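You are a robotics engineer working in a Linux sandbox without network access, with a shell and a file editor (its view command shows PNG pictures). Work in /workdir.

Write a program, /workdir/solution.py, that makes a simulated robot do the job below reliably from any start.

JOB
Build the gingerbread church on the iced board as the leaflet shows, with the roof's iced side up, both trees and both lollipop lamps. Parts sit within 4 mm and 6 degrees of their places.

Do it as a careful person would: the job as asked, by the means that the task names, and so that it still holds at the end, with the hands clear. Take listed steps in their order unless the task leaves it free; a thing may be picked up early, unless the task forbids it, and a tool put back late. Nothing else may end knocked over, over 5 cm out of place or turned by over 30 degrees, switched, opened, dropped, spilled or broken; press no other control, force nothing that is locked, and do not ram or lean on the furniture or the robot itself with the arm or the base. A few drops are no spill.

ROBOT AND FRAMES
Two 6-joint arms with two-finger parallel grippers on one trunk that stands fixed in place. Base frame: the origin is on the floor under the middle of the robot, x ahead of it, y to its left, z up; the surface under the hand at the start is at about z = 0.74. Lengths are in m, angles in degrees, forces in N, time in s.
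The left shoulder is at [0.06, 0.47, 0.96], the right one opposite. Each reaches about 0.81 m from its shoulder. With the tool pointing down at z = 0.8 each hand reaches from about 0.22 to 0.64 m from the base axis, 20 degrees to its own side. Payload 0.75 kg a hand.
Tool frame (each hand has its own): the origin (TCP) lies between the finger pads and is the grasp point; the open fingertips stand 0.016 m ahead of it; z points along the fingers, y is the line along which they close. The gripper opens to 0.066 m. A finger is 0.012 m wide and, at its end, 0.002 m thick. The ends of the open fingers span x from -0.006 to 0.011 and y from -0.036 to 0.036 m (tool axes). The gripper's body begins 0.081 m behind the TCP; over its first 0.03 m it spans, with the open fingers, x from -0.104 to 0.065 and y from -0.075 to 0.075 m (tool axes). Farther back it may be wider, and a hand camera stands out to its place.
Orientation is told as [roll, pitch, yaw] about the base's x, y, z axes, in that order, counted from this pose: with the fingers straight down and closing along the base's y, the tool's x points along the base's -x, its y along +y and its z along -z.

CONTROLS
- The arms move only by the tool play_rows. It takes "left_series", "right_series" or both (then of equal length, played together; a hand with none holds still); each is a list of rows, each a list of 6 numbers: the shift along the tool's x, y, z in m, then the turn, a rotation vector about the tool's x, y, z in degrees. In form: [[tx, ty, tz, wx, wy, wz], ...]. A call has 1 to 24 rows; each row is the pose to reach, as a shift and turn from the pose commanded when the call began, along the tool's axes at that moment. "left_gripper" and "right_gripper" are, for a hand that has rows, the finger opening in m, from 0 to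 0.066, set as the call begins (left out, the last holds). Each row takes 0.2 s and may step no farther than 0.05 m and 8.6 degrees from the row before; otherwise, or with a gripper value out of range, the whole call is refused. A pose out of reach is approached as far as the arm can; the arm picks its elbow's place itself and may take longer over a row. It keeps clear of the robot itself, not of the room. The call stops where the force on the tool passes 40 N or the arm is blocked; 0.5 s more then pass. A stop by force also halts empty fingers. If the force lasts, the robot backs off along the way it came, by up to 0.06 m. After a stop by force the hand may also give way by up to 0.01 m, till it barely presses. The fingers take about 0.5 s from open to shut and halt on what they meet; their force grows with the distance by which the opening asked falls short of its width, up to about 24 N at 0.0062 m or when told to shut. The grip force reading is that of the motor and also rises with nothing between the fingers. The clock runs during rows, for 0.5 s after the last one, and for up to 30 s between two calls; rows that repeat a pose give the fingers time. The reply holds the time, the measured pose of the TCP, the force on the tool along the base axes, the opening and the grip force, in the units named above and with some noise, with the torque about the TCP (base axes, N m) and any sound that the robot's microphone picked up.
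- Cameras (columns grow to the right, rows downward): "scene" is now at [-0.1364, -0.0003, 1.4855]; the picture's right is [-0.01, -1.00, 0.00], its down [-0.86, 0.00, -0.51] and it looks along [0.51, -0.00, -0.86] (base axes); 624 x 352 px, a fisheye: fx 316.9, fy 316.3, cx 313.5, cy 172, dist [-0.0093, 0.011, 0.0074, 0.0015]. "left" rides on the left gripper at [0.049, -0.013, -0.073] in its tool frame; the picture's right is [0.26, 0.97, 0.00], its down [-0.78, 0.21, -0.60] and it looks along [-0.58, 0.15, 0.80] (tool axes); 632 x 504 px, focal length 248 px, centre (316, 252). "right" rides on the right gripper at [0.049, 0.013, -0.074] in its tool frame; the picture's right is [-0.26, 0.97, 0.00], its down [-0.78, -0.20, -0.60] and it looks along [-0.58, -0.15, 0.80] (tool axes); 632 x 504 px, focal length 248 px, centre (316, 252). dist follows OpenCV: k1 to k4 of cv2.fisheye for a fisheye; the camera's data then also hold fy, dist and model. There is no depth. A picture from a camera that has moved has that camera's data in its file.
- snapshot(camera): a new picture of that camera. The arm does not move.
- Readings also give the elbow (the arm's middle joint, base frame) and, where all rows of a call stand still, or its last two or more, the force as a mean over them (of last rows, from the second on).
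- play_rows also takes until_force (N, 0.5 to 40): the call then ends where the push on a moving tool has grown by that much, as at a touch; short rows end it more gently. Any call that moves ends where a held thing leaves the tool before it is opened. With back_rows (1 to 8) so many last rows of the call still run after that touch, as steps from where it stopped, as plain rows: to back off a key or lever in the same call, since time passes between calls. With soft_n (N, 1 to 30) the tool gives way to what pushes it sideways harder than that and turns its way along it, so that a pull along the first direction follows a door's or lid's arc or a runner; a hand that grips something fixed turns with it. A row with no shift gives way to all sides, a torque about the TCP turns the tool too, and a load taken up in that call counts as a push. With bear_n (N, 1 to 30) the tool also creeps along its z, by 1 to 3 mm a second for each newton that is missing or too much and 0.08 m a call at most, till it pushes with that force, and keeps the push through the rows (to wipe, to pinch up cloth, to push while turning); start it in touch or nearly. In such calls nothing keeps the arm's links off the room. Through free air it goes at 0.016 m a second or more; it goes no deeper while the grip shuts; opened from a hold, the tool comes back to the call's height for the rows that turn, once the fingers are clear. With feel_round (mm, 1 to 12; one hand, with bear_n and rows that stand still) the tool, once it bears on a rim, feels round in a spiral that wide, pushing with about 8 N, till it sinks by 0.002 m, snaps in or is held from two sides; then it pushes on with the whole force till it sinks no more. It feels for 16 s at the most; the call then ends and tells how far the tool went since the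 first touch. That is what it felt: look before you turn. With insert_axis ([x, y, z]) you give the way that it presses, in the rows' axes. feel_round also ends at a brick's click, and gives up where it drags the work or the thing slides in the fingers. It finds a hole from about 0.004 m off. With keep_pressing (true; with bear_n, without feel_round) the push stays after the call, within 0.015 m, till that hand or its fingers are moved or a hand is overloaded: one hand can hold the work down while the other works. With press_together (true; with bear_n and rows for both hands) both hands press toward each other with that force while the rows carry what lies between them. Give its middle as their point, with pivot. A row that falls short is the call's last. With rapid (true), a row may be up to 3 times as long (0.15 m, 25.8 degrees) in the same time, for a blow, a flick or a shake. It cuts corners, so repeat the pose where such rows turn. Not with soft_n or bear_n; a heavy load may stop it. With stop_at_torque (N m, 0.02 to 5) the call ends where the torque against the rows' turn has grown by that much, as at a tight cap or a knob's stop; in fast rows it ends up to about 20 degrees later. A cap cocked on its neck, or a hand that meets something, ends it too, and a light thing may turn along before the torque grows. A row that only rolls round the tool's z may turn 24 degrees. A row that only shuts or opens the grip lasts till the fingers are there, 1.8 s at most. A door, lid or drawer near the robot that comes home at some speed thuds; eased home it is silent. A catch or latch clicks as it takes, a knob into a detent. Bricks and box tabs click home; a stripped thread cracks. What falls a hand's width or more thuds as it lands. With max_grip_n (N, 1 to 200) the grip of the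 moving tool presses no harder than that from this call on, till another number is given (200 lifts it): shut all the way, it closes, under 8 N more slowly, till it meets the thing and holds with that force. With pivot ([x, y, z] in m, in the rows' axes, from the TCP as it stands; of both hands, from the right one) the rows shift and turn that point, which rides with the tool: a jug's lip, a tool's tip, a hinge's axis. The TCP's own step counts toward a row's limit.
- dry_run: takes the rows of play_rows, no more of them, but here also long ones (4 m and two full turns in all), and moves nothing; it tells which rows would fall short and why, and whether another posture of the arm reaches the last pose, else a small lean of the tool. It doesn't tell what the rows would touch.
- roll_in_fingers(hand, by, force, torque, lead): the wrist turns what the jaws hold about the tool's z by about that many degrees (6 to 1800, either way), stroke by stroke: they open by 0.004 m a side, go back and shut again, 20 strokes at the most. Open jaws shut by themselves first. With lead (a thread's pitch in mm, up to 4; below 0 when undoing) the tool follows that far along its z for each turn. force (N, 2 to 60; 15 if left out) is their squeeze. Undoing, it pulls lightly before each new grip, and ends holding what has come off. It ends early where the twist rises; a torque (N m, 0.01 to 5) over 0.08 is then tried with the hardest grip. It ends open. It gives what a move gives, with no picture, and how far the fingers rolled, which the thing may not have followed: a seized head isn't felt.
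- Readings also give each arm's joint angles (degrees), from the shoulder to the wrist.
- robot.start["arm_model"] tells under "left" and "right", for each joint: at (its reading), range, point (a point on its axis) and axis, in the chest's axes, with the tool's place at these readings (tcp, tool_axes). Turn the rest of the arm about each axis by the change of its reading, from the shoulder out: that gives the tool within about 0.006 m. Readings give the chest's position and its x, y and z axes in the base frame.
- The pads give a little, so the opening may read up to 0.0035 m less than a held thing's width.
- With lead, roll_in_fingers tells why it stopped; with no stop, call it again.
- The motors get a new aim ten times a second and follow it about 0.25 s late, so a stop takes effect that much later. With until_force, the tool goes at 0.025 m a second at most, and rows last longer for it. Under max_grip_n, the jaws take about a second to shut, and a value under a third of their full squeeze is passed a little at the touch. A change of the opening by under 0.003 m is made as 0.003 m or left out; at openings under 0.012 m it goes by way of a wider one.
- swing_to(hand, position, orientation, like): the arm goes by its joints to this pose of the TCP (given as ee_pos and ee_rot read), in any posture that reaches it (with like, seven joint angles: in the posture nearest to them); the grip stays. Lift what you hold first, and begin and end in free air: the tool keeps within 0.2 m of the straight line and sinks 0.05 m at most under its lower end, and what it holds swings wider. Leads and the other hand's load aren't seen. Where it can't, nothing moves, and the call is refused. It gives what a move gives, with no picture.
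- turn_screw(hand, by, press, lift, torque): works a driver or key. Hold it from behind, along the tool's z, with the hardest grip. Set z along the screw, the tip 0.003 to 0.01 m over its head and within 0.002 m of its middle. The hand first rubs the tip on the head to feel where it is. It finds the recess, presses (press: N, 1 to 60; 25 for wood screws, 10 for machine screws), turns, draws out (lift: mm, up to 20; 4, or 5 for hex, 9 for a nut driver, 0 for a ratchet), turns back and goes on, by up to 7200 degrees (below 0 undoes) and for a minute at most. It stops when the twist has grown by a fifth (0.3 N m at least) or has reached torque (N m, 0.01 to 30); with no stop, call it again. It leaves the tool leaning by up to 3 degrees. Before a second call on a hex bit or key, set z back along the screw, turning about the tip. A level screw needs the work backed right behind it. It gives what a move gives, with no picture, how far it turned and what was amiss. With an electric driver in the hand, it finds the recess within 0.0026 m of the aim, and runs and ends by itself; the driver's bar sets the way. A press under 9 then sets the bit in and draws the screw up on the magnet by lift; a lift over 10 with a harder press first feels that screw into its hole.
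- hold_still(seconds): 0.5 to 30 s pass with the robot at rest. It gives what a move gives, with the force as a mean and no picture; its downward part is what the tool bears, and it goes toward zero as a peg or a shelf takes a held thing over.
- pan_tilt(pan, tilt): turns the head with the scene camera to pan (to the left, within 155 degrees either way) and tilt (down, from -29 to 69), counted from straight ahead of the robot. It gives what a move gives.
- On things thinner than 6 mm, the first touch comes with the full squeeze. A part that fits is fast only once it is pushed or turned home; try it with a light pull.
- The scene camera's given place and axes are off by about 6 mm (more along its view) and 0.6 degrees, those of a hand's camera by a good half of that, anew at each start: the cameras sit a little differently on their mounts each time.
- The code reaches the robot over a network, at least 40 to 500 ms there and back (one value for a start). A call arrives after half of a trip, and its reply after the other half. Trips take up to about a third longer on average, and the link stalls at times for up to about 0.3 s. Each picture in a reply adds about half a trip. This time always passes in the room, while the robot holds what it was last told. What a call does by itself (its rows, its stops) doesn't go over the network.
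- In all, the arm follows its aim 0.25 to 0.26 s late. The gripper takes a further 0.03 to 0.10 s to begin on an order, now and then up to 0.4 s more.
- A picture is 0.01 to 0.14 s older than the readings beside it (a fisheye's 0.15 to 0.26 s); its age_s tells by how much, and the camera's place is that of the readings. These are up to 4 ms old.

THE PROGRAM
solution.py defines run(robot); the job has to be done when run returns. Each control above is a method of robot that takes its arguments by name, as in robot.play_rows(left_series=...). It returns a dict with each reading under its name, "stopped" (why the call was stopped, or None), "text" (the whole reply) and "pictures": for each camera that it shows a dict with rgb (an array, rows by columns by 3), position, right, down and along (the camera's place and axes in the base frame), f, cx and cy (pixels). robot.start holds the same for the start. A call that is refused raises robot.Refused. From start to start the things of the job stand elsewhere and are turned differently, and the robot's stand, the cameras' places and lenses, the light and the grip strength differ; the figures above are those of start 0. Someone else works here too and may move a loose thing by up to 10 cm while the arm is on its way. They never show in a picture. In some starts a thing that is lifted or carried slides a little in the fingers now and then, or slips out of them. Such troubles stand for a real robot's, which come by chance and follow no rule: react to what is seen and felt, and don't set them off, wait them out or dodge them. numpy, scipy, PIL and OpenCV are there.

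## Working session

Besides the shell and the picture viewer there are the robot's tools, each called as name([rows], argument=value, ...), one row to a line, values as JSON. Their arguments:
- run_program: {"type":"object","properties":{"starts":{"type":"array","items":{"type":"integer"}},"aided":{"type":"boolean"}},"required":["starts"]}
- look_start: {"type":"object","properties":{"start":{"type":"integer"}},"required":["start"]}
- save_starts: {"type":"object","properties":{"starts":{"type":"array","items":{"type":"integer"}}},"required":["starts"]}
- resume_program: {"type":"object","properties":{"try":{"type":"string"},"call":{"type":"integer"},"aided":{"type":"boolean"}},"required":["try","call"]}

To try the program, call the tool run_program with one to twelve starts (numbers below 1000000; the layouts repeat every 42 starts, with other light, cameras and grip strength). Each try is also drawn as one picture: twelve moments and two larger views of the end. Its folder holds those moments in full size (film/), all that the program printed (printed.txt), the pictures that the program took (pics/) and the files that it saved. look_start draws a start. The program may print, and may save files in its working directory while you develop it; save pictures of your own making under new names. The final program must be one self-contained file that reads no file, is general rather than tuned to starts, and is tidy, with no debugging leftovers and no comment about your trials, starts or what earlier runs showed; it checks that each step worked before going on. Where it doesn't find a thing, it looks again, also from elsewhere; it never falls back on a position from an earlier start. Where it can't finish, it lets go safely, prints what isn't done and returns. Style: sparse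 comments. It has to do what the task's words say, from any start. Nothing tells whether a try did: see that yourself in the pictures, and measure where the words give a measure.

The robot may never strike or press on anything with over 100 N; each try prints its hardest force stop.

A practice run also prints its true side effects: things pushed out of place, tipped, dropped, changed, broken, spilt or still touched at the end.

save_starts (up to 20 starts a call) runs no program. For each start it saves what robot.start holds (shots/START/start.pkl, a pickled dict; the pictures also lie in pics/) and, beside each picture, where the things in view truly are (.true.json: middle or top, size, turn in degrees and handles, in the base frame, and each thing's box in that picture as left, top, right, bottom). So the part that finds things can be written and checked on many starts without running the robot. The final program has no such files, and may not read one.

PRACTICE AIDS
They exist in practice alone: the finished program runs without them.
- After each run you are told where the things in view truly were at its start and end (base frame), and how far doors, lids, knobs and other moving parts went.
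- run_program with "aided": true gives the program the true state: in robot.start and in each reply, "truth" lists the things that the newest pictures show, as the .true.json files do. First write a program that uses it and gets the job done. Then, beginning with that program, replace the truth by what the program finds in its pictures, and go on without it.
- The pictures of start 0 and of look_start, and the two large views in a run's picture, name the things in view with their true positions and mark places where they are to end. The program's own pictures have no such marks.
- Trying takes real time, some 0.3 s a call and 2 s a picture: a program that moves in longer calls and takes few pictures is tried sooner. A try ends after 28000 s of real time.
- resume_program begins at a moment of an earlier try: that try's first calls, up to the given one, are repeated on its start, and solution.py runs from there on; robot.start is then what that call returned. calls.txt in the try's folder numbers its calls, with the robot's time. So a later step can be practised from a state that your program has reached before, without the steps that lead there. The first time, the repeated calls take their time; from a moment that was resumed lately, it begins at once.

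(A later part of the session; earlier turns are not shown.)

```bash
cd /workdir && wc -l src/*.py && cat src/a_base.py && cat src/j_work.py
```

```text
   279 src/a_base.py
   120 src/b_shapes.py
   165 src/c_edges.py
    60 src/d_kin.py
   221 src/e_world.py
   162 src/f_hand.py
    93 src/g_routes.py
   187 src/h_sight.py
   284 src/i_plan.py
   397 src/j_work.py
  1968 total
"""Builds the gingerbread church: model-based vision, a two-arm grasp planner and a joint-space servo."""
import contextlib
import functools
import itertools

import cv2
import numpy as np
from scipy.sparse.csgraph import shortest_path
from scipy.spatial.transform import Rotation

DEG, MM = np.pi / 180, 1e-3
EYE = np.eye(4)
SIDES = ('left', 'right')
TABLE = 0.74


class Failed(Exception):
    """A step did not work."""


# ---------------------------------------------------------------- poses

def shift(x=0.0, y=0.0, z=0.0):
    """Translation, in mm."""
    T = np.eye(4)
    T[:3, 3] = x * MM, y * MM, z * MM
    return T


def turn(axis, degrees):
    i, j = {'x': (1, 2), 'y': (2, 0), 'z': (0, 1)}[axis]
    T = np.eye(4)
    T[i, i] = T[j, j] = np.cos(degrees * DEG)
    T[j, i] = np.sin(degrees * DEG)
    T[i, j] = -T[j, i]
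    return T


def pose(R, p):
    T = np.eye(4)
    T[:3, :3], T[:3, 3] = R, p
    return T


def moved(T, offset):
    return pose(T[:3, :3], T[:3, 3] + offset)


def inv(T):
    return pose(T[:3, :3].T, -T[:3, :3].T @ T[:3, 3])


def expm(d):
    return pose(cv2.Rodrigues(np.array(d[:3], float))[0], d[3:])


def logm(T):
    return np.r_[Rotation.from_matrix(T[:3, :3]).as_rotvec(), T[:3, 3]]


def apply(T, X):
    return X @ T[:3, :3].T + T[:3, 3]


def norm(v):
    return np.linalg.norm(v, axis=-1)


def unit(v):
    return v / np.maximum(norm(v), 1e-12)[..., None]


def dot(a, b):
    return np.einsum('...i,...i', a, b)


def share(weights):
    return np.divide(weights, np.sum(weights))


def adjoint(T):
    """Maps a twist (turn, shift) in the frame T to the base frame."""
    A = np.zeros((6, 6))
    A[:3, :3] = A[3:, 3:] = T[:3, :3]
    A[3:, :3] = np.cross(T[:3, 3], T[:3, :3].T).T
    return A


def apart(A, B):
    """Distance in mm and angle in degrees between two poses."""
    cosine = (np.sum(A[:3, :3] * B[:3, :3]) - 1) / 2
    return norm(A[:3, 3] - B[:3, 3]) / MM, np.arccos(np.clip(cosine, -1, 1)) / DEG


def heading(T):
    return np.arctan2(T[1, 0], T[0, 0]) / DEG


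# ---------------------------------------------------------------- shapes

BROWN, GREEN, WHITE, YELLOW, WAFFLE, BLUE, WOOD, BLACK, RED, ANY = range(10)
SMOOTH, SHARP = 0, 1
PLANES = 14


class Shape:
    """Convex solids (for sight lines and clearance) and sample points on their edges. Built in mm."""

    def __init__(self):
        self.samples, self.solids = [], []

    def add_solid(self, normals, corners, hue, at):
        normals, corners = unit(np.array(normals, float)) @ at[:3, :3].T, apply(at, np.array(corners) * MM)
        planes = np.c_[normals, (corners @ normals.T).max(0)]
        middle = (corners.min(0) + corners.max(0)) / 2
        self.solids.append((np.resize(planes, (PLANES, 4)), np.r_[middle, norm(corners - middle).max()], hue, corners))

    def add_samples(self, points, along, n1, n2, hue, kind, at, bevel=0.0):
        vectors = [np.broadcast_to(v, points.shape) @ at[:3, :3].T for v in (along, n1, n2)]
        self.samples.append(np.c_[apply(at, points * MM), *vectors, np.tile([bevel * MM, hue, kind], (len(points), 1))])

    def add_edge(self, a, b, n1, n2, hue, at, bevel=0.0, step=2.0):
        a, b, n1, n2 = (np.array(v, float) for v in (a, b, n1, n2))
        count = int((norm(b - a) - 0.73) / step)
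        if count:
            inset = bevel * (n1 + n2) / max(1 + n1 @ n2, 0.3)
            points = a + np.outer((np.arange(count) + 0.8) / (count + 0.6), b - a) - inset
            self.add_samples(points, unit(b - a), n1, n2, hue, SHARP, at, bevel)

    def plate(self, outline, thick, hue, at=EYE, bevel=0.4, step=2.0):
        """A counter-clockwise outline in x and z, extruded along y."""
        P = np.insert(np.array(outline, float), 1, 0, axis=1)
        Q = np.roll(P, -1, 0)
        out = unit(np.cross([0, 1, 0], Q - P))
        half = np.array([0, thick / 2, 0])
        for k in range(len(P)):
            for s in (1, -1):
                self.add_edge(P[k] + s * half, Q[k] + s * half, out[k], (0, s, 0), hue, at, bevel, step)
            if np.cross(out[k - 1], out[k])[1] < -0.3:
                self.add_edge(P[k] - half, P[k] + half, out[k - 1], out[k], hue, at, bevel, step / 2)
        levels = np.unique(P[:, 2].round(2))
        for low, high in zip(levels, levels[1:]):
            ks = [k for k in range(len(P)) if (P[k, 2] - (low + high) / 2) * (Q[k, 2] - (low + high) / 2) < 0]
            ends = {k: [P[k] + (Q[k] - P[k]) * (z - P[k, 2]) / (Q[k, 2] - P[k, 2]) for z in (low, high)] for k in ks}
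            ks.sort(key=lambda k: ends[k][0][0] + ends[k][1][0])
            for a, b in zip(ks[::2], ks[1::2]):
                normals = [out[a], out[b], (0, 1, 0), (0, -1, 0), (0, 0, 1), (0, 0, -1)]
                self.add_solid(normals, [c + s * half for c in ends[a] + ends[b] for s in (1, -1)], hue, at)
        return self

    def box(self, size, hue, at=EYE, **more):
        """Stands on the origin of `at`."""
        x, y, z = size
        return self.plate([(-x / 2, 0), (x / 2, 0), (x / 2, z), (-x / 2, z)], y, hue, at, **more)

    def taper(self, sections, hue, at=EYE):
        """Solids between rectangles (z, x0, x1, y0, y1), without edge samples."""
        for a, b in zip(sections, sections[1:]):
            dz, dx0, dx1, dy0, dy1 = np.subtract(b, a) / (b[0] - a[0])
            normals = [(-1, 0, dx0), (1, 0, -dx1), (0, -1, dy0), (0, 1, -dy1), (0, 0, 1), (0, 0, -1)]
            self.add_solid(normals, [(x, y, s[0]) for s in (a, b) for x in s[1:3] for y in s[3:]], hue, at)
        return self

    def lathe(self, profile, hue, at=EYE, step=2.0, solid=True):
        """Points (radius, z), from the bottom outward and up, spun about z."""
        P = np.array(profile, float)
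        d = np.diff(P, axis=0)
        out = unit(np.c_[d[:, 1], -d[:, 0]])

        def spun(r, z, count):
            a = np.arange(count) * 2 * np.pi / count
            return np.c_[r * np.cos(a), r * np.sin(a), np.full(count, z)]

        for k in range(len(d)):
            if abs(out[k, 0]) > 0.1:
                count = max(1, int(norm(d[k]) / step + 0.03))
                for t in (np.arange(count) + 0.5) / count:
                    n = spun(*out[k], 24)
                    self.add_samples(spun(*(P[k] + t * d[k]), 24), n, n, n, hue, SMOOTH, at)
            if solid and d[k, 1] > 0:
                corners = np.r_[spun(*P[k], 12), spun(*P[k + 1], 12)]
                self.add_solid(np.r_[spun(*out[k], 24)[1::2], [(0, 0, 1), (0, 0, -1)]], corners, hue, at)
            if k and out[k - 1, 0] * out[k, 1] - out[k - 1, 1] * out[k, 0] > 0.45:
                count = max(12, int(2 * np.pi * P[k, 0] / step))
                along = np.cross([0, 0, 1], spun(1, 0, count))
                self.add_samples(spun(*P[k], count), along, spun(*out[k - 1], count), spun(*out[k], count), hue, SHARP, at)
        return self

    def bead(self, radii, hue, at):
        k = np.arange(130) + 0.5
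        z = 1 - k / 65
        ball = np.c_[np.sqrt(1 - z * z) * np.cos(2.39996 * k), np.sqrt(1 - z * z) * np.sin(2.39996 * k), z]
        n = unit(ball / radii)
        self.add_samples(ball * radii, n, n, n, hue, SMOOTH, at)
        normals = np.r_[np.eye(3), -np.eye(3), list(itertools.product((1, -1), repeat=3))] / radii
        self.add_solid(normals, ball * radii * 0.88, hue, at)
        return self

    def done(self):
        self.planes, self.balls, self.solid_hue = (np.array([s[k] for s in self.solids]) for k in range(3))
        self.corners = np.concatenate([s[3] for s in self.solids])
        S = np.concatenate(self.samples) if self.samples else np.zeros((0, 15))
        S = S[self.distance(S[:, :3]) + S[:, 12] > -0.15 * MM]
        self.points, self.along, self.n1, self.n2 = S[:, 0:3], S[:, 3:6], S[:, 6:9], S[:, 9:12]
        self.bevel, self.hue, self.kind = S[:, 12], S[:, 13].astype(int), S[:, 14].astype(int)
        self.middle = (self.corners.min(0) + self.corners.max(0)) / 2
        self.radius = norm(self.corners - self.middle).max()
        grid = 12 * MM * np.stack(np.meshgrid(range(-6, 7), range(-3, 4), range(11)), -1).reshape(-1, 3)
        sparse = self.points[np.unique((self.points / (4 * MM)).round(), axis=0, return_index=True)[1]]
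        self.skin = np.insert(np.r_[sparse, grid[self.distance(grid) < -MM]], 3, 0, axis=1)
        rng = np.random.default_rng(0)
        k = rng.choice(len(self.balls), 80, p=share(self.balls[:, 3]))
        self.core = np.array([rng.dirichlet(np.full(len(self.solids[j][3]), 0.2)) @ self.solids[j][3] for j in k])
        self.core_hue = self.solid_hue[k]
        return self

    def distance(self, X, reach=12 * MM):
        """Signed distance of points from the solids (never overestimated), capped at `reach`."""
        result = np.broadcast_to(reach, len(X)).copy()
        if len(X):
            centres, radii = self.balls[:, :3], self.balls[:, 3]
            k = np.nonzero(norm(centres - np.clip(centres, X.min(0), X.max(0))) < radii + result.max())[0]
            near = dot(X, X)[:, None] - 2 * X @ centres[k].T + dot(centres[k], centres[k])
            i, j = np.nonzero(near < (radii[k] + result[:, None]) ** 2)
            planes = self.planes[k[j]]
            np.minimum.at(result, i, (np.einsum('ijk,ik->ij', planes[..., :3], X[i]) - planes[..., 3]).max(1, initial=-1))
        return result

    def clearance(self, skin, T=EYE, reach=25):
        """The least distance in mm between the solids and a skin at the pose T."""
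        return (self.distance(apply(T, skin[:, :3]), reach * MM + skin[:, 3]) - skin[:, 3]).min() / MM


class Obstacles(Shape):
    """The solids of several placed shapes."""

    def __init__(self, placed):
        super().__init__()
        planes = [s.planes[..., :3] @ T[:3, :3].T for s, T in placed]
        self.planes = np.concatenate([np.dstack([n, s.planes[..., 3] + n @ T[:3, 3]]) for n, (s, T) in zip(planes, placed)])
        self.balls = np.concatenate([placed_skin(s.balls, T) for s, T in placed])


def placed_skin(skin, T):
    return np.c_[apply(T, skin[:, :3]), skin[:, 3]]


class Scenery:
    """Shapes at given poses, as seen from one eye point."""

    def __init__(self, placed, eye):
        self.placed = placed
        self.normals = np.concatenate([s.planes[..., :3] @ T[:3, :3].T for s, T in placed]).astype(np.float32)
        self.heights = np.concatenate([s.planes[..., 3] - s.planes[..., :3] @ apply(inv(T), eye) for s, T in placed])
        self.heights = self.heights.astype(np.float32)
        self.centres = np.concatenate([apply(T, s.balls[:, :3]) for s, T in placed]) - eye
        radii = np.concatenate([s.balls[:, 3] for s, _ in placed])
        tangent = dot(self.centres, self.centres) - radii ** 2
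        self.cone = np.where(tangent > 0, np.sqrt(np.abs(tangent)), -9).astype(np.float32)
        self.hue = np.r_[np.concatenate([s.solid_hue for s, _ in placed]), ANY]
        self.backdrop = (radii > 150 * MM) & (self.hue[:-1] != BLACK)
        self.owner = np.r_[np.concatenate([np.full(len(s.balls), k) for k, (s, _) in enumerate(placed)]), -1]

    def owner_of(self, shape, T):
        return next((k for k, (s, at) in enumerate(self.placed) if s is shape and np.allclose(at, T)), -2)

    def cast(self, rays):
        """Depth and index of the first solid along each unit ray (-1 for none). Slabs hide nothing that lies on them."""
        rays = rays.astype(np.float32)
        i, j = np.nonzero(rays @ self.centres.T.astype(np.float32) > self.cone)
        rate = dot(self.normals[j], rays[i, None])
        t = self.heights[j] / np.where(rate == 0, 1e-9, rate)
        enter, leave = np.where(rate < 0, t, -9).max(1, initial=-9), np.where(rate < 0, 9, t).min(1, initial=9)
        hit = np.nonzero((enter < leave) & (enter > 0))[0]
        enter += 30 * MM * self.backdrop[j]
        hit = hit[np.argsort(-enter[hit])]
        depth, solid = np.full(len(rays), 9.0), np.full(len(rays), -1)
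        depth[i[hit]], solid[i[hit]] = enter[hit], j[hit]
        return depth, solid


# ---------------------------------------------------------------- the work

DOUBTFUL, ASKEW = 2, 0.7


def squeeze(kind, width):
    """In N. A lamp's head and the spire dent, and plates crack when they are pressed edge to edge."""
    return {'lollipop': 3 if width > 6 else 10, 'spire': 5}.get(kind, 8 if width > 25 else 18)


class Builder(Planner):
    """Finds the parts, carries each to its place and checks it there."""

    def __init__(self, robot):
        super().__init__(robot)
        self.goals, self.confirmed = leaflet(), None

    def find_from_above(self, body):
        for hand in self.hands:
            self.park(hand)
        for pan, tilt in ((0, 52), (0, 42), (25, 55), (-25, 55)):
            self.robot.pan_tilt(pan=pan, tilt=tilt)
            if self.find_big(self.picture('scene', self.head), body):
                return
        raise Failed('the %s was not found' % body.kind)

    def overview(self, hand, spot, bodies, error, distance=260):
        """A picture from high up, searched for the parts that are missing."""
        picture = self.watch(hand, spot, bodies, error, (distance - 20, distance + 20), elevations=(45, 88), room=28)
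        for part in self.parts if picture else ():
            if not part.known:
                self.hunt(part, picture, hand.camera)

    def survey(self):
        for hand in self.hands:
            self.anchor(hand, self.home(hand))
        for body in (*self.trays, self.board):
            self.find_from_above(body)
        self.leaflet_anchor = self.trays[0].pose
        for hand, tray, e in zip(self.hands, self.trays, (1, -1)):
            calibration = np.eye(len(self.world.P))[np.r_[hand.joints.slot, hand.camera.slot]]
            calibration *= np.repeat([300, 100, 1 / MM], [6, 3, 3])[:, None]
            stops = [(tray, (-50, e * 100, 30), 290), (tray, (-190, e * 30, 20), 260), (tray, (-190, e * 170, 20), 260)]
            for body, spot, distance in stops + [(self.board, (0, 0, 0), 260)] * 3:
                bodies = [b for b in self.things if body in (b, b.parent)]
                self.overview(hand, apply(body.pose, np.array(spot) * MM), bodies, calibration, distance)
            self.park(hand)
        self.surveyed = True

    def free_hand_near(self, spot):
        return min((hand for hand in self.hands if not hand.held), key=lambda hand: norm(SHOULDER[hand.side] - spot))

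    def pose_error(self, body, against):
        error = self.error_rows(body, [against], moved(EYE, body.middle), [20, 20, 20])
        return error * (np.r_[norm(np.cross(body.pose[:3, 2], np.eye(3))), 1, 1, 1][:, None] if body.kind in BARRELS else 1)

    def confirm(self, body, views=3, tolerance=1.3):
        """Looks from a few sides; returns whether the body is where it is thought to be."""
< truncated lines 352-392 >
...       return
        G = np.array([shift(u, FRONT_V, 7) @ spin @ turn('y', tilt) @ DOWN @ shift(-3, 0, -12)
                      for u in LAMP_U for spin in SPINS for tilt in (-30, -15, 0, 15, 30)])
        stage = Stage(self.hands, T[None], norm(G[:, :3, 3]) / (40 * MM) + 8 * G[:, 2, 2], G, [34] * len(G), [34] * len(G), 0,
                      self.obstacles())
        best = stage.settle(np.array([reach_cost(hand, np.array([T @ G, shift(-way) @ T @ G])) for hand in self.hands]))
        if best:
            hand = self.hands[best[0]]
            self.park(self.other(hand))
            self.close_on(hand, board, G[best[1]], 18)
            before = hand.tool.pose
            self.line(hand, shift(-way) @ before, 8)
            after = moved(board.pose, (hand.tool.pose - before)[:3, 3] * [1, 1, 0])
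            self.world.attach(board, None, after, level(5, 2, 0.3, 0.5), moved(EYE, hand.tool.pose[:3, 3]))
            self.let_go(hand, 40)
            self.look(hand, [board])
            board.strikes = DOUBTFUL if board.fit < World.GOOD else 0
            self.park(hand)

    def close_on(self, hand, body, G, width):
        before, around = body.pose @ G @ shift(z=-BACK_OFF), self.obstacles([body], [self.other(hand)])
        narrow = max((opened(body.kind, width, room) for room in (ROOM_TO_GRASP, 12, ROOM_TO_LET_GO)),
                     key=lambda w: w / 10 + around.clearance(gripper_skin(w), body.pose @ G, 4))
        obstacles = self.obstacles(arms=[self.other(hand)])
        free = [w for w in (Hand.WIDE, 45) if obstacles.clearance(hand.skin(hand.solve(before)[0], w)) > 10]
        self.go(hand, before, max(free + [narrow]))
        expected = body.middle
        self.look(hand, [body] * (self.other(hand).held is not body))
        unlike, self.confirmed = body.seen > 25 and body.fit < World.FAIR and body is not self.confirmed, None
        if unlike or norm(body.middle - expected) > 6 * MM:
            body.strikes = DOUBTFUL
            raise Failed('the %s is not where it was' % body.kind)
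        self.grip(hand, narrow)
        for _ in range(3):
            self.line(hand, body.pose @ G @ shift(z=-22))
            self.line(hand, body.pose @ G, 6)
            if apart(hand.tool.pose, body.pose @ G)[0] < 3:
                break
        self.grip(hand, 0, 6, max_grip_n=squeeze(body.kind, width))
        if not max(width - 6, 0.5) < hand.opening < width + 2:
            self.let_go(hand, narrow)
            self.world.loosen(body, spread(3, 4) if body in self.parts else level(3, 4))
            body.strikes = DOUBTFUL
            raise Failed('the fingers missed the ' + body.kind)

    def take(self, hand, part, G, width):
        self.close_on(hand, part, G, width)
        slid = expm(logm(inv(part.pose @ G) @ hand.tool.pose) * [0, 1, 0, 1, 0, 1])
        self.world.attach(part, hand.tool, hand.tool.pose @ inv(G @ slid), spread((1, 2, 1), (1, 0.3, 1)), hand.tool.pose)
        hand.held, hand.width = part, width

    def let_go(self, hand, opening):
        if hand.held and hand.held.kind == 'lollipop':
            self.grip(hand, hand.opening + 3.2, 5)  # It stays upright best if it lands between close fingers.
        else:
            self.follow(hand, [hand.q])
        self.grip(hand, opening, 3)
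        hand.held = None
        self.line(hand, hand.tool.pose @ shift(z=-BACK_OFF), 7)

    def measure_held(self, hand, against, focus, tolerance, keep_clear=()):
        """Looks at the held part with the other hand until its pose is known well enough."""
        part, watcher = hand.held, self.other(hand)
        self.world.loosen(part, spread((0.5, 3, 0.5), (1.5, 0.1, 1.5)), hand.tool.pose)
        spin = 0 if part.kind in BARRELS else part.shape.radius / MM / 2
        error = self.error_rows(part, against, moved(part.pose, focus - part.pose[:3, 3]), [20, 20, spin])
        bodies = [part] + [b for b in against if b.shape]
        for _ in range(3):
            seen = self.watch(watcher, focus, bodies, error, suspects=bodies, extra=keep_clear)
            fits = {b: b.fit for b in bodies if b.seen > 25 and seen}
            if min(fits.values(), default=0) > World.FAIR and self.uncertainty(error) < tolerance:
                return
        if min(fits.values(), default=1) < World.FAIR:
            raise Failed('things do not look as expected around the held ' + part.kind)

    def measure_over(self, goal, hand, T):
        """Measures the held part against what it is to stand on, leaving the way to the tool pose T free."""
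        self.look(hand, [self.board])
        way = gripper(T, Hand.WIDE) + gripper(T @ shift(z=-BACK_OFF), Hand.WIDE) + gripper(shift(z=goal.hover) @ T, Hand.WIDE)
        self.measure_held(hand, [g.part for g in goal.supports] or [self.board], hand.held.pose[:3, 3] - [0, 0, 10 * MM], 0.9, way)

    def carry(self, part, goal):
        """Brings the part above its place. Returns the hand and the pose, relative to the target, to let go at."""
        hand = next((hand for hand in self.hands if hand.held is part), None)
        if not hand:
            (hand, G, width, _), *_ = self.plan(part, goal)[0]
            self.park(self.other(hand))
            self.take(hand, part, G, width)
            self.line(hand, shift(z=40) @ hand.tool.pose, 7)
        for _ in range(6):
            self.park(self.other(hand))
            holds, release = self.plan(part, goal)
            planned, other = inv(part.local), self.other(hand)
            if len(holds) > 1:
                _, G, width, at = holds[1]
                self.go(hand, at @ planned)
                self.measure_held(hand, [other.camera], part.middle, 1.5)
            else:
                T = goal.target(self.board) @ release @ planned
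                self.go(hand, shift(z=goal.hover) @ T)
                self.measure_over(goal, hand, T)
            mm, degrees = apart(planned, inv(part.local))
            if mm > 4 or degrees > 7:
                continue
            if len(holds) == 1:
                return hand, release
            self.take(other, part, G, width)
            self.let_go(hand, opened(part.kind, hand.width, ROOM_TO_GRASP))
            hand = other
        raise Failed('the %s never came to lie well in a hand' % part.kind)

    def seat(self, goal, hand, release, exactly=False):
        """Lowers the part through each tight passage, measuring anew wherever it catches, and lets go."""
        part = hand.held

        def place(lift):
            return shift(z=lift) @ (self.board.pose @ goal.at if exactly else goal.target(self.board, lift)) @ release

        def move(lift, pace):
            self.line(hand, place(lift) @ inv(part.local), pace)

        def height():
            return (hand.tool.pose - place(0) @ inv(part.local))[2, 3] / MM

        def measure():
            self.world.loosen(self.board, level(0.1, 0.4))
            for support in goal.supports:
                self.world.loosen(support.part, spread(0.4, 0.3))
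            self.measure_over(goal, hand, place(0) @ inv(part.local))

        def landed():
            if height() < 3 and (height() > 0.8 or squeeze(part.kind, hand.width) < 6):
                measure()
                return (apply(part.pose, part.shape.corners) - apply(place(0), part.shape.corners))[:, 2].max() < 2.2 * MM
            return height() < 3

        try:
            for start, end in [(start, end) for start, end in goal.gates if not end or height() > end]:
                if exactly:
                    move(3, 3)
                    measure()
                elif height() > start + 3:
                    move(start, 6)
                for attempt in range(8):
                    move(end - 2 - attempt / 4, 4)
                    if height() < end + 2 if end else landed():
                        break
                    move(start, 6)
                    measure()
                else:
                    raise Failed('the %s does not go in' % part.kind)
            for _ in range(4 * (part.kind == 'lollipop')):
                if apart(part.pose, place(-2))[0] > 1.1:
                    move(2, 3)
                    move(-2, 2)
        except Failed:
            self.line(hand, shift(z=max(goal.hover - height(), 0)) @ hand.tool.pose, 5)
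            raise
        self.leave(goal, hand)

    def leave(self, goal, hand):
        """Lets go of the part in its place and looks at what it and its supports do."""
        part, world, supports = hand.held, self.world, [g.part for g in goal.supports]
        world.attach(part, self.board, goal.target(self.board), spread(goal.play, 1.2))
        goal.part = part
        self.let_go(hand, opened(part.kind, hand.width, ROOM_TO_LET_GO))
        world.loosen(self.board, level(0.1, 0.3))
        for support in supports:
            world.loosen(support, spread((1.5, 0.4, 0.4), 0.4))
        fits = []
        for looker in (self.other(hand), hand):
            self.look(looker, [part, *supports])
            fits += [part.fit] if part.seen > 25 else []
        if min(fits, default=0) < World.GOOD - 0.05 or goal.miss() > ASKEW:
            part.strikes = DOUBTFUL

    def straighten(self, goal):
        """Takes hold of a part that stands a little off, and sets it right."""
        part, (G, widths, costs) = goal.part, grasps(goal.kind)
        goal.nudges -= 1
        costs = costs + 0.5 * self.rng.random(len(costs))
        openings = [opened(goal.kind, w, ROOM_TO_LET_GO) for w in widths]
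        stage = Stage(self.hands, part.pose @ symmetries(goal.kind), costs, G, widths, openings, 15, self.obstacles([part]))
        if best := stage.settle(0):
            hand = self.hands[best[0]]
            self.park(self.other(hand))
            self.take(hand, part, inv(part.pose) @ stage.chosen[best] @ G[best[1]], widths[best[1]])
            if any(goal in g.supports and g.part for g in self.goals):
                with contextlib.suppress(Failed):
                    self.line(hand, shift(z=-1.5) @ self.board.pose @ goal.at @ inv(part.local), 3)
                self.leave(goal, hand)
            else:
                self.seat(goal, hand, goal.releases[0][0], exactly=True)

    def inspect(self):
        """Looks the finished church over once more, the parts that topple easily first."""
        for goal in self.goals:
            self.world.loosen(goal.part, spread(goal.play if goal.kind == 'lollipop' else 0.7, 0.5))
        for goal in self.goals[::-1]:
            if self.uncertainty(self.pose_error(goal.part, self.board)) > 1.2 and not self.confirm(goal.part, 2, 1):
                goal.part.strikes = DOUBTFUL

    def tidy_up(self):
        """Parks the arms and has another look at all that is in doubt."""
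        for hand in self.hands:
            if hand.held and hand.opening < max(hand.width - 7, 0.5):
                self.lose(hand.held)
                hand.held = None
        for hand in sorted(self.hands, key=lambda hand: bool(hand.held)):
            self.park(hand)
        for body in self.things:
            if body.known and body.strikes >= DOUBTFUL and body not in [hand.held for hand in self.hands] and not self.confirm(body):
                if body in self.parts:
                    self.lose(body)
                else:
                    self.find_from_above(body)
                    self.confirm(body)
        for goal in self.goals:
            if goal.part and (goal.part.parent is not self.board or goal.miss() > 3):
                goal.part = None

    def install(self, goal):
        spare = [p for p in self.parts if p.kind == goal.kind and p not in [g.part for g in self.goals]]
        held = [hand.held for hand in self.hands]
        spare.sort(key=lambda p: (p not in held, not p.known, norm(p.middle - self.board.middle)))
        part = spare[0 if spare[0] in held else goal.setbacks // 2 % len(spare)]
        if not part.known:
            goal.setbacks += 2
            self.search(part)
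            goal.setbacks -= 2
        elif not part.parent and not self.confirm(part):
            self.lose(part)
            raise Failed('the %s is not where it was' % part.kind)
        self.seat(goal, *self.carry(part, goal))

    def build(self):
        self.survey()
        for _ in range(3):
            with contextlib.suppress(Failed):
                self.tidy_up()
                self.draw_board_near()
        inspected, goal = False, self.goals[0]
        while goal.setbacks < 7:
            try:
                self.tidy_up()
                busy = any(hand.held for hand in self.hands)
                askew = [g for g in self.goals if g.part and g.miss() > ASKEW and g.nudges and not busy]
                empty = [g for g in self.goals if not g.part]
                if askew or empty:
                    inspected, goal = False, (askew + empty)[0]
                    (self.straighten if askew else self.install)(goal)
                elif inspected:
                    return
                else:
                    self.inspect()
                    inspected = True
            except Failed as problem:
                goal.setbacks += 1
                print('Trying again:', problem)
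        raise Failed('the %s could not be put in its place' % goal.kind)

    def set_down(self, hand):
        """Lays what the hand holds on a free spot."""
        obstacles, options = self.obstacles([hand.held], [self.other(hand)]), []
        skin = np.r_[gripper_skin(Hand.WIDE), placed_skin(hand.held.shape.skin, hand.held.local)]
        for x, y, yaw, tilt, roll in self.rng.uniform((250, -550, 0, 0, 0), (600, 550, 360, 80, 360), (1500, 5)):
            T = shift(x, y) @ turn('z', yaw) @ turn('y', tilt) @ DOWN @ turn('z', roll)
            T[2, 3] = TABLE + 11 * MM - (apply(T, skin[:, :3])[:, 2] - skin[:, 3]).min()
            if np.isfinite(reach_cost(hand, np.array([T, shift(z=50) @ T, T @ shift(z=-BACK_OFF)]))):
                options.append(T)
        for T in sorted(options, key=lambda T: apply(T @ hand.held.local, hand.held.shape.middle)[2]):
            if obstacles.clearance(hand.skin(hand.solve(T)[0], Hand.WIDE)) > 2 and self.travel(hand, hand.solve(shift(z=50) @ T)[0]):
                self.line(hand, T, 5)
                break
        self.lose(hand.held)
        self.let_go(hand, min(hand.width + ROOM_TO_GRASP, Hand.WIDE))

    def finish(self):
        """Frees and parks the hands, and tells what is not done."""
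        for hand in self.hands:
            with contextlib.suppress(Failed):
                if hand.held:
                    self.set_down(hand)
            with contextlib.suppress(Failed):
                self.park(hand)
        for goal in self.goals:
            if not goal.part or goal.miss() > 1:
                print('Not done: %s %s.' % (goal.kind, 'sits askew' if goal.part else 'is not in its place'))


def run(robot):
    builder = Builder(robot)
    try:
        builder.build()
    except Failed as problem:
        print('Giving up:', problem)
    builder.finish()
```

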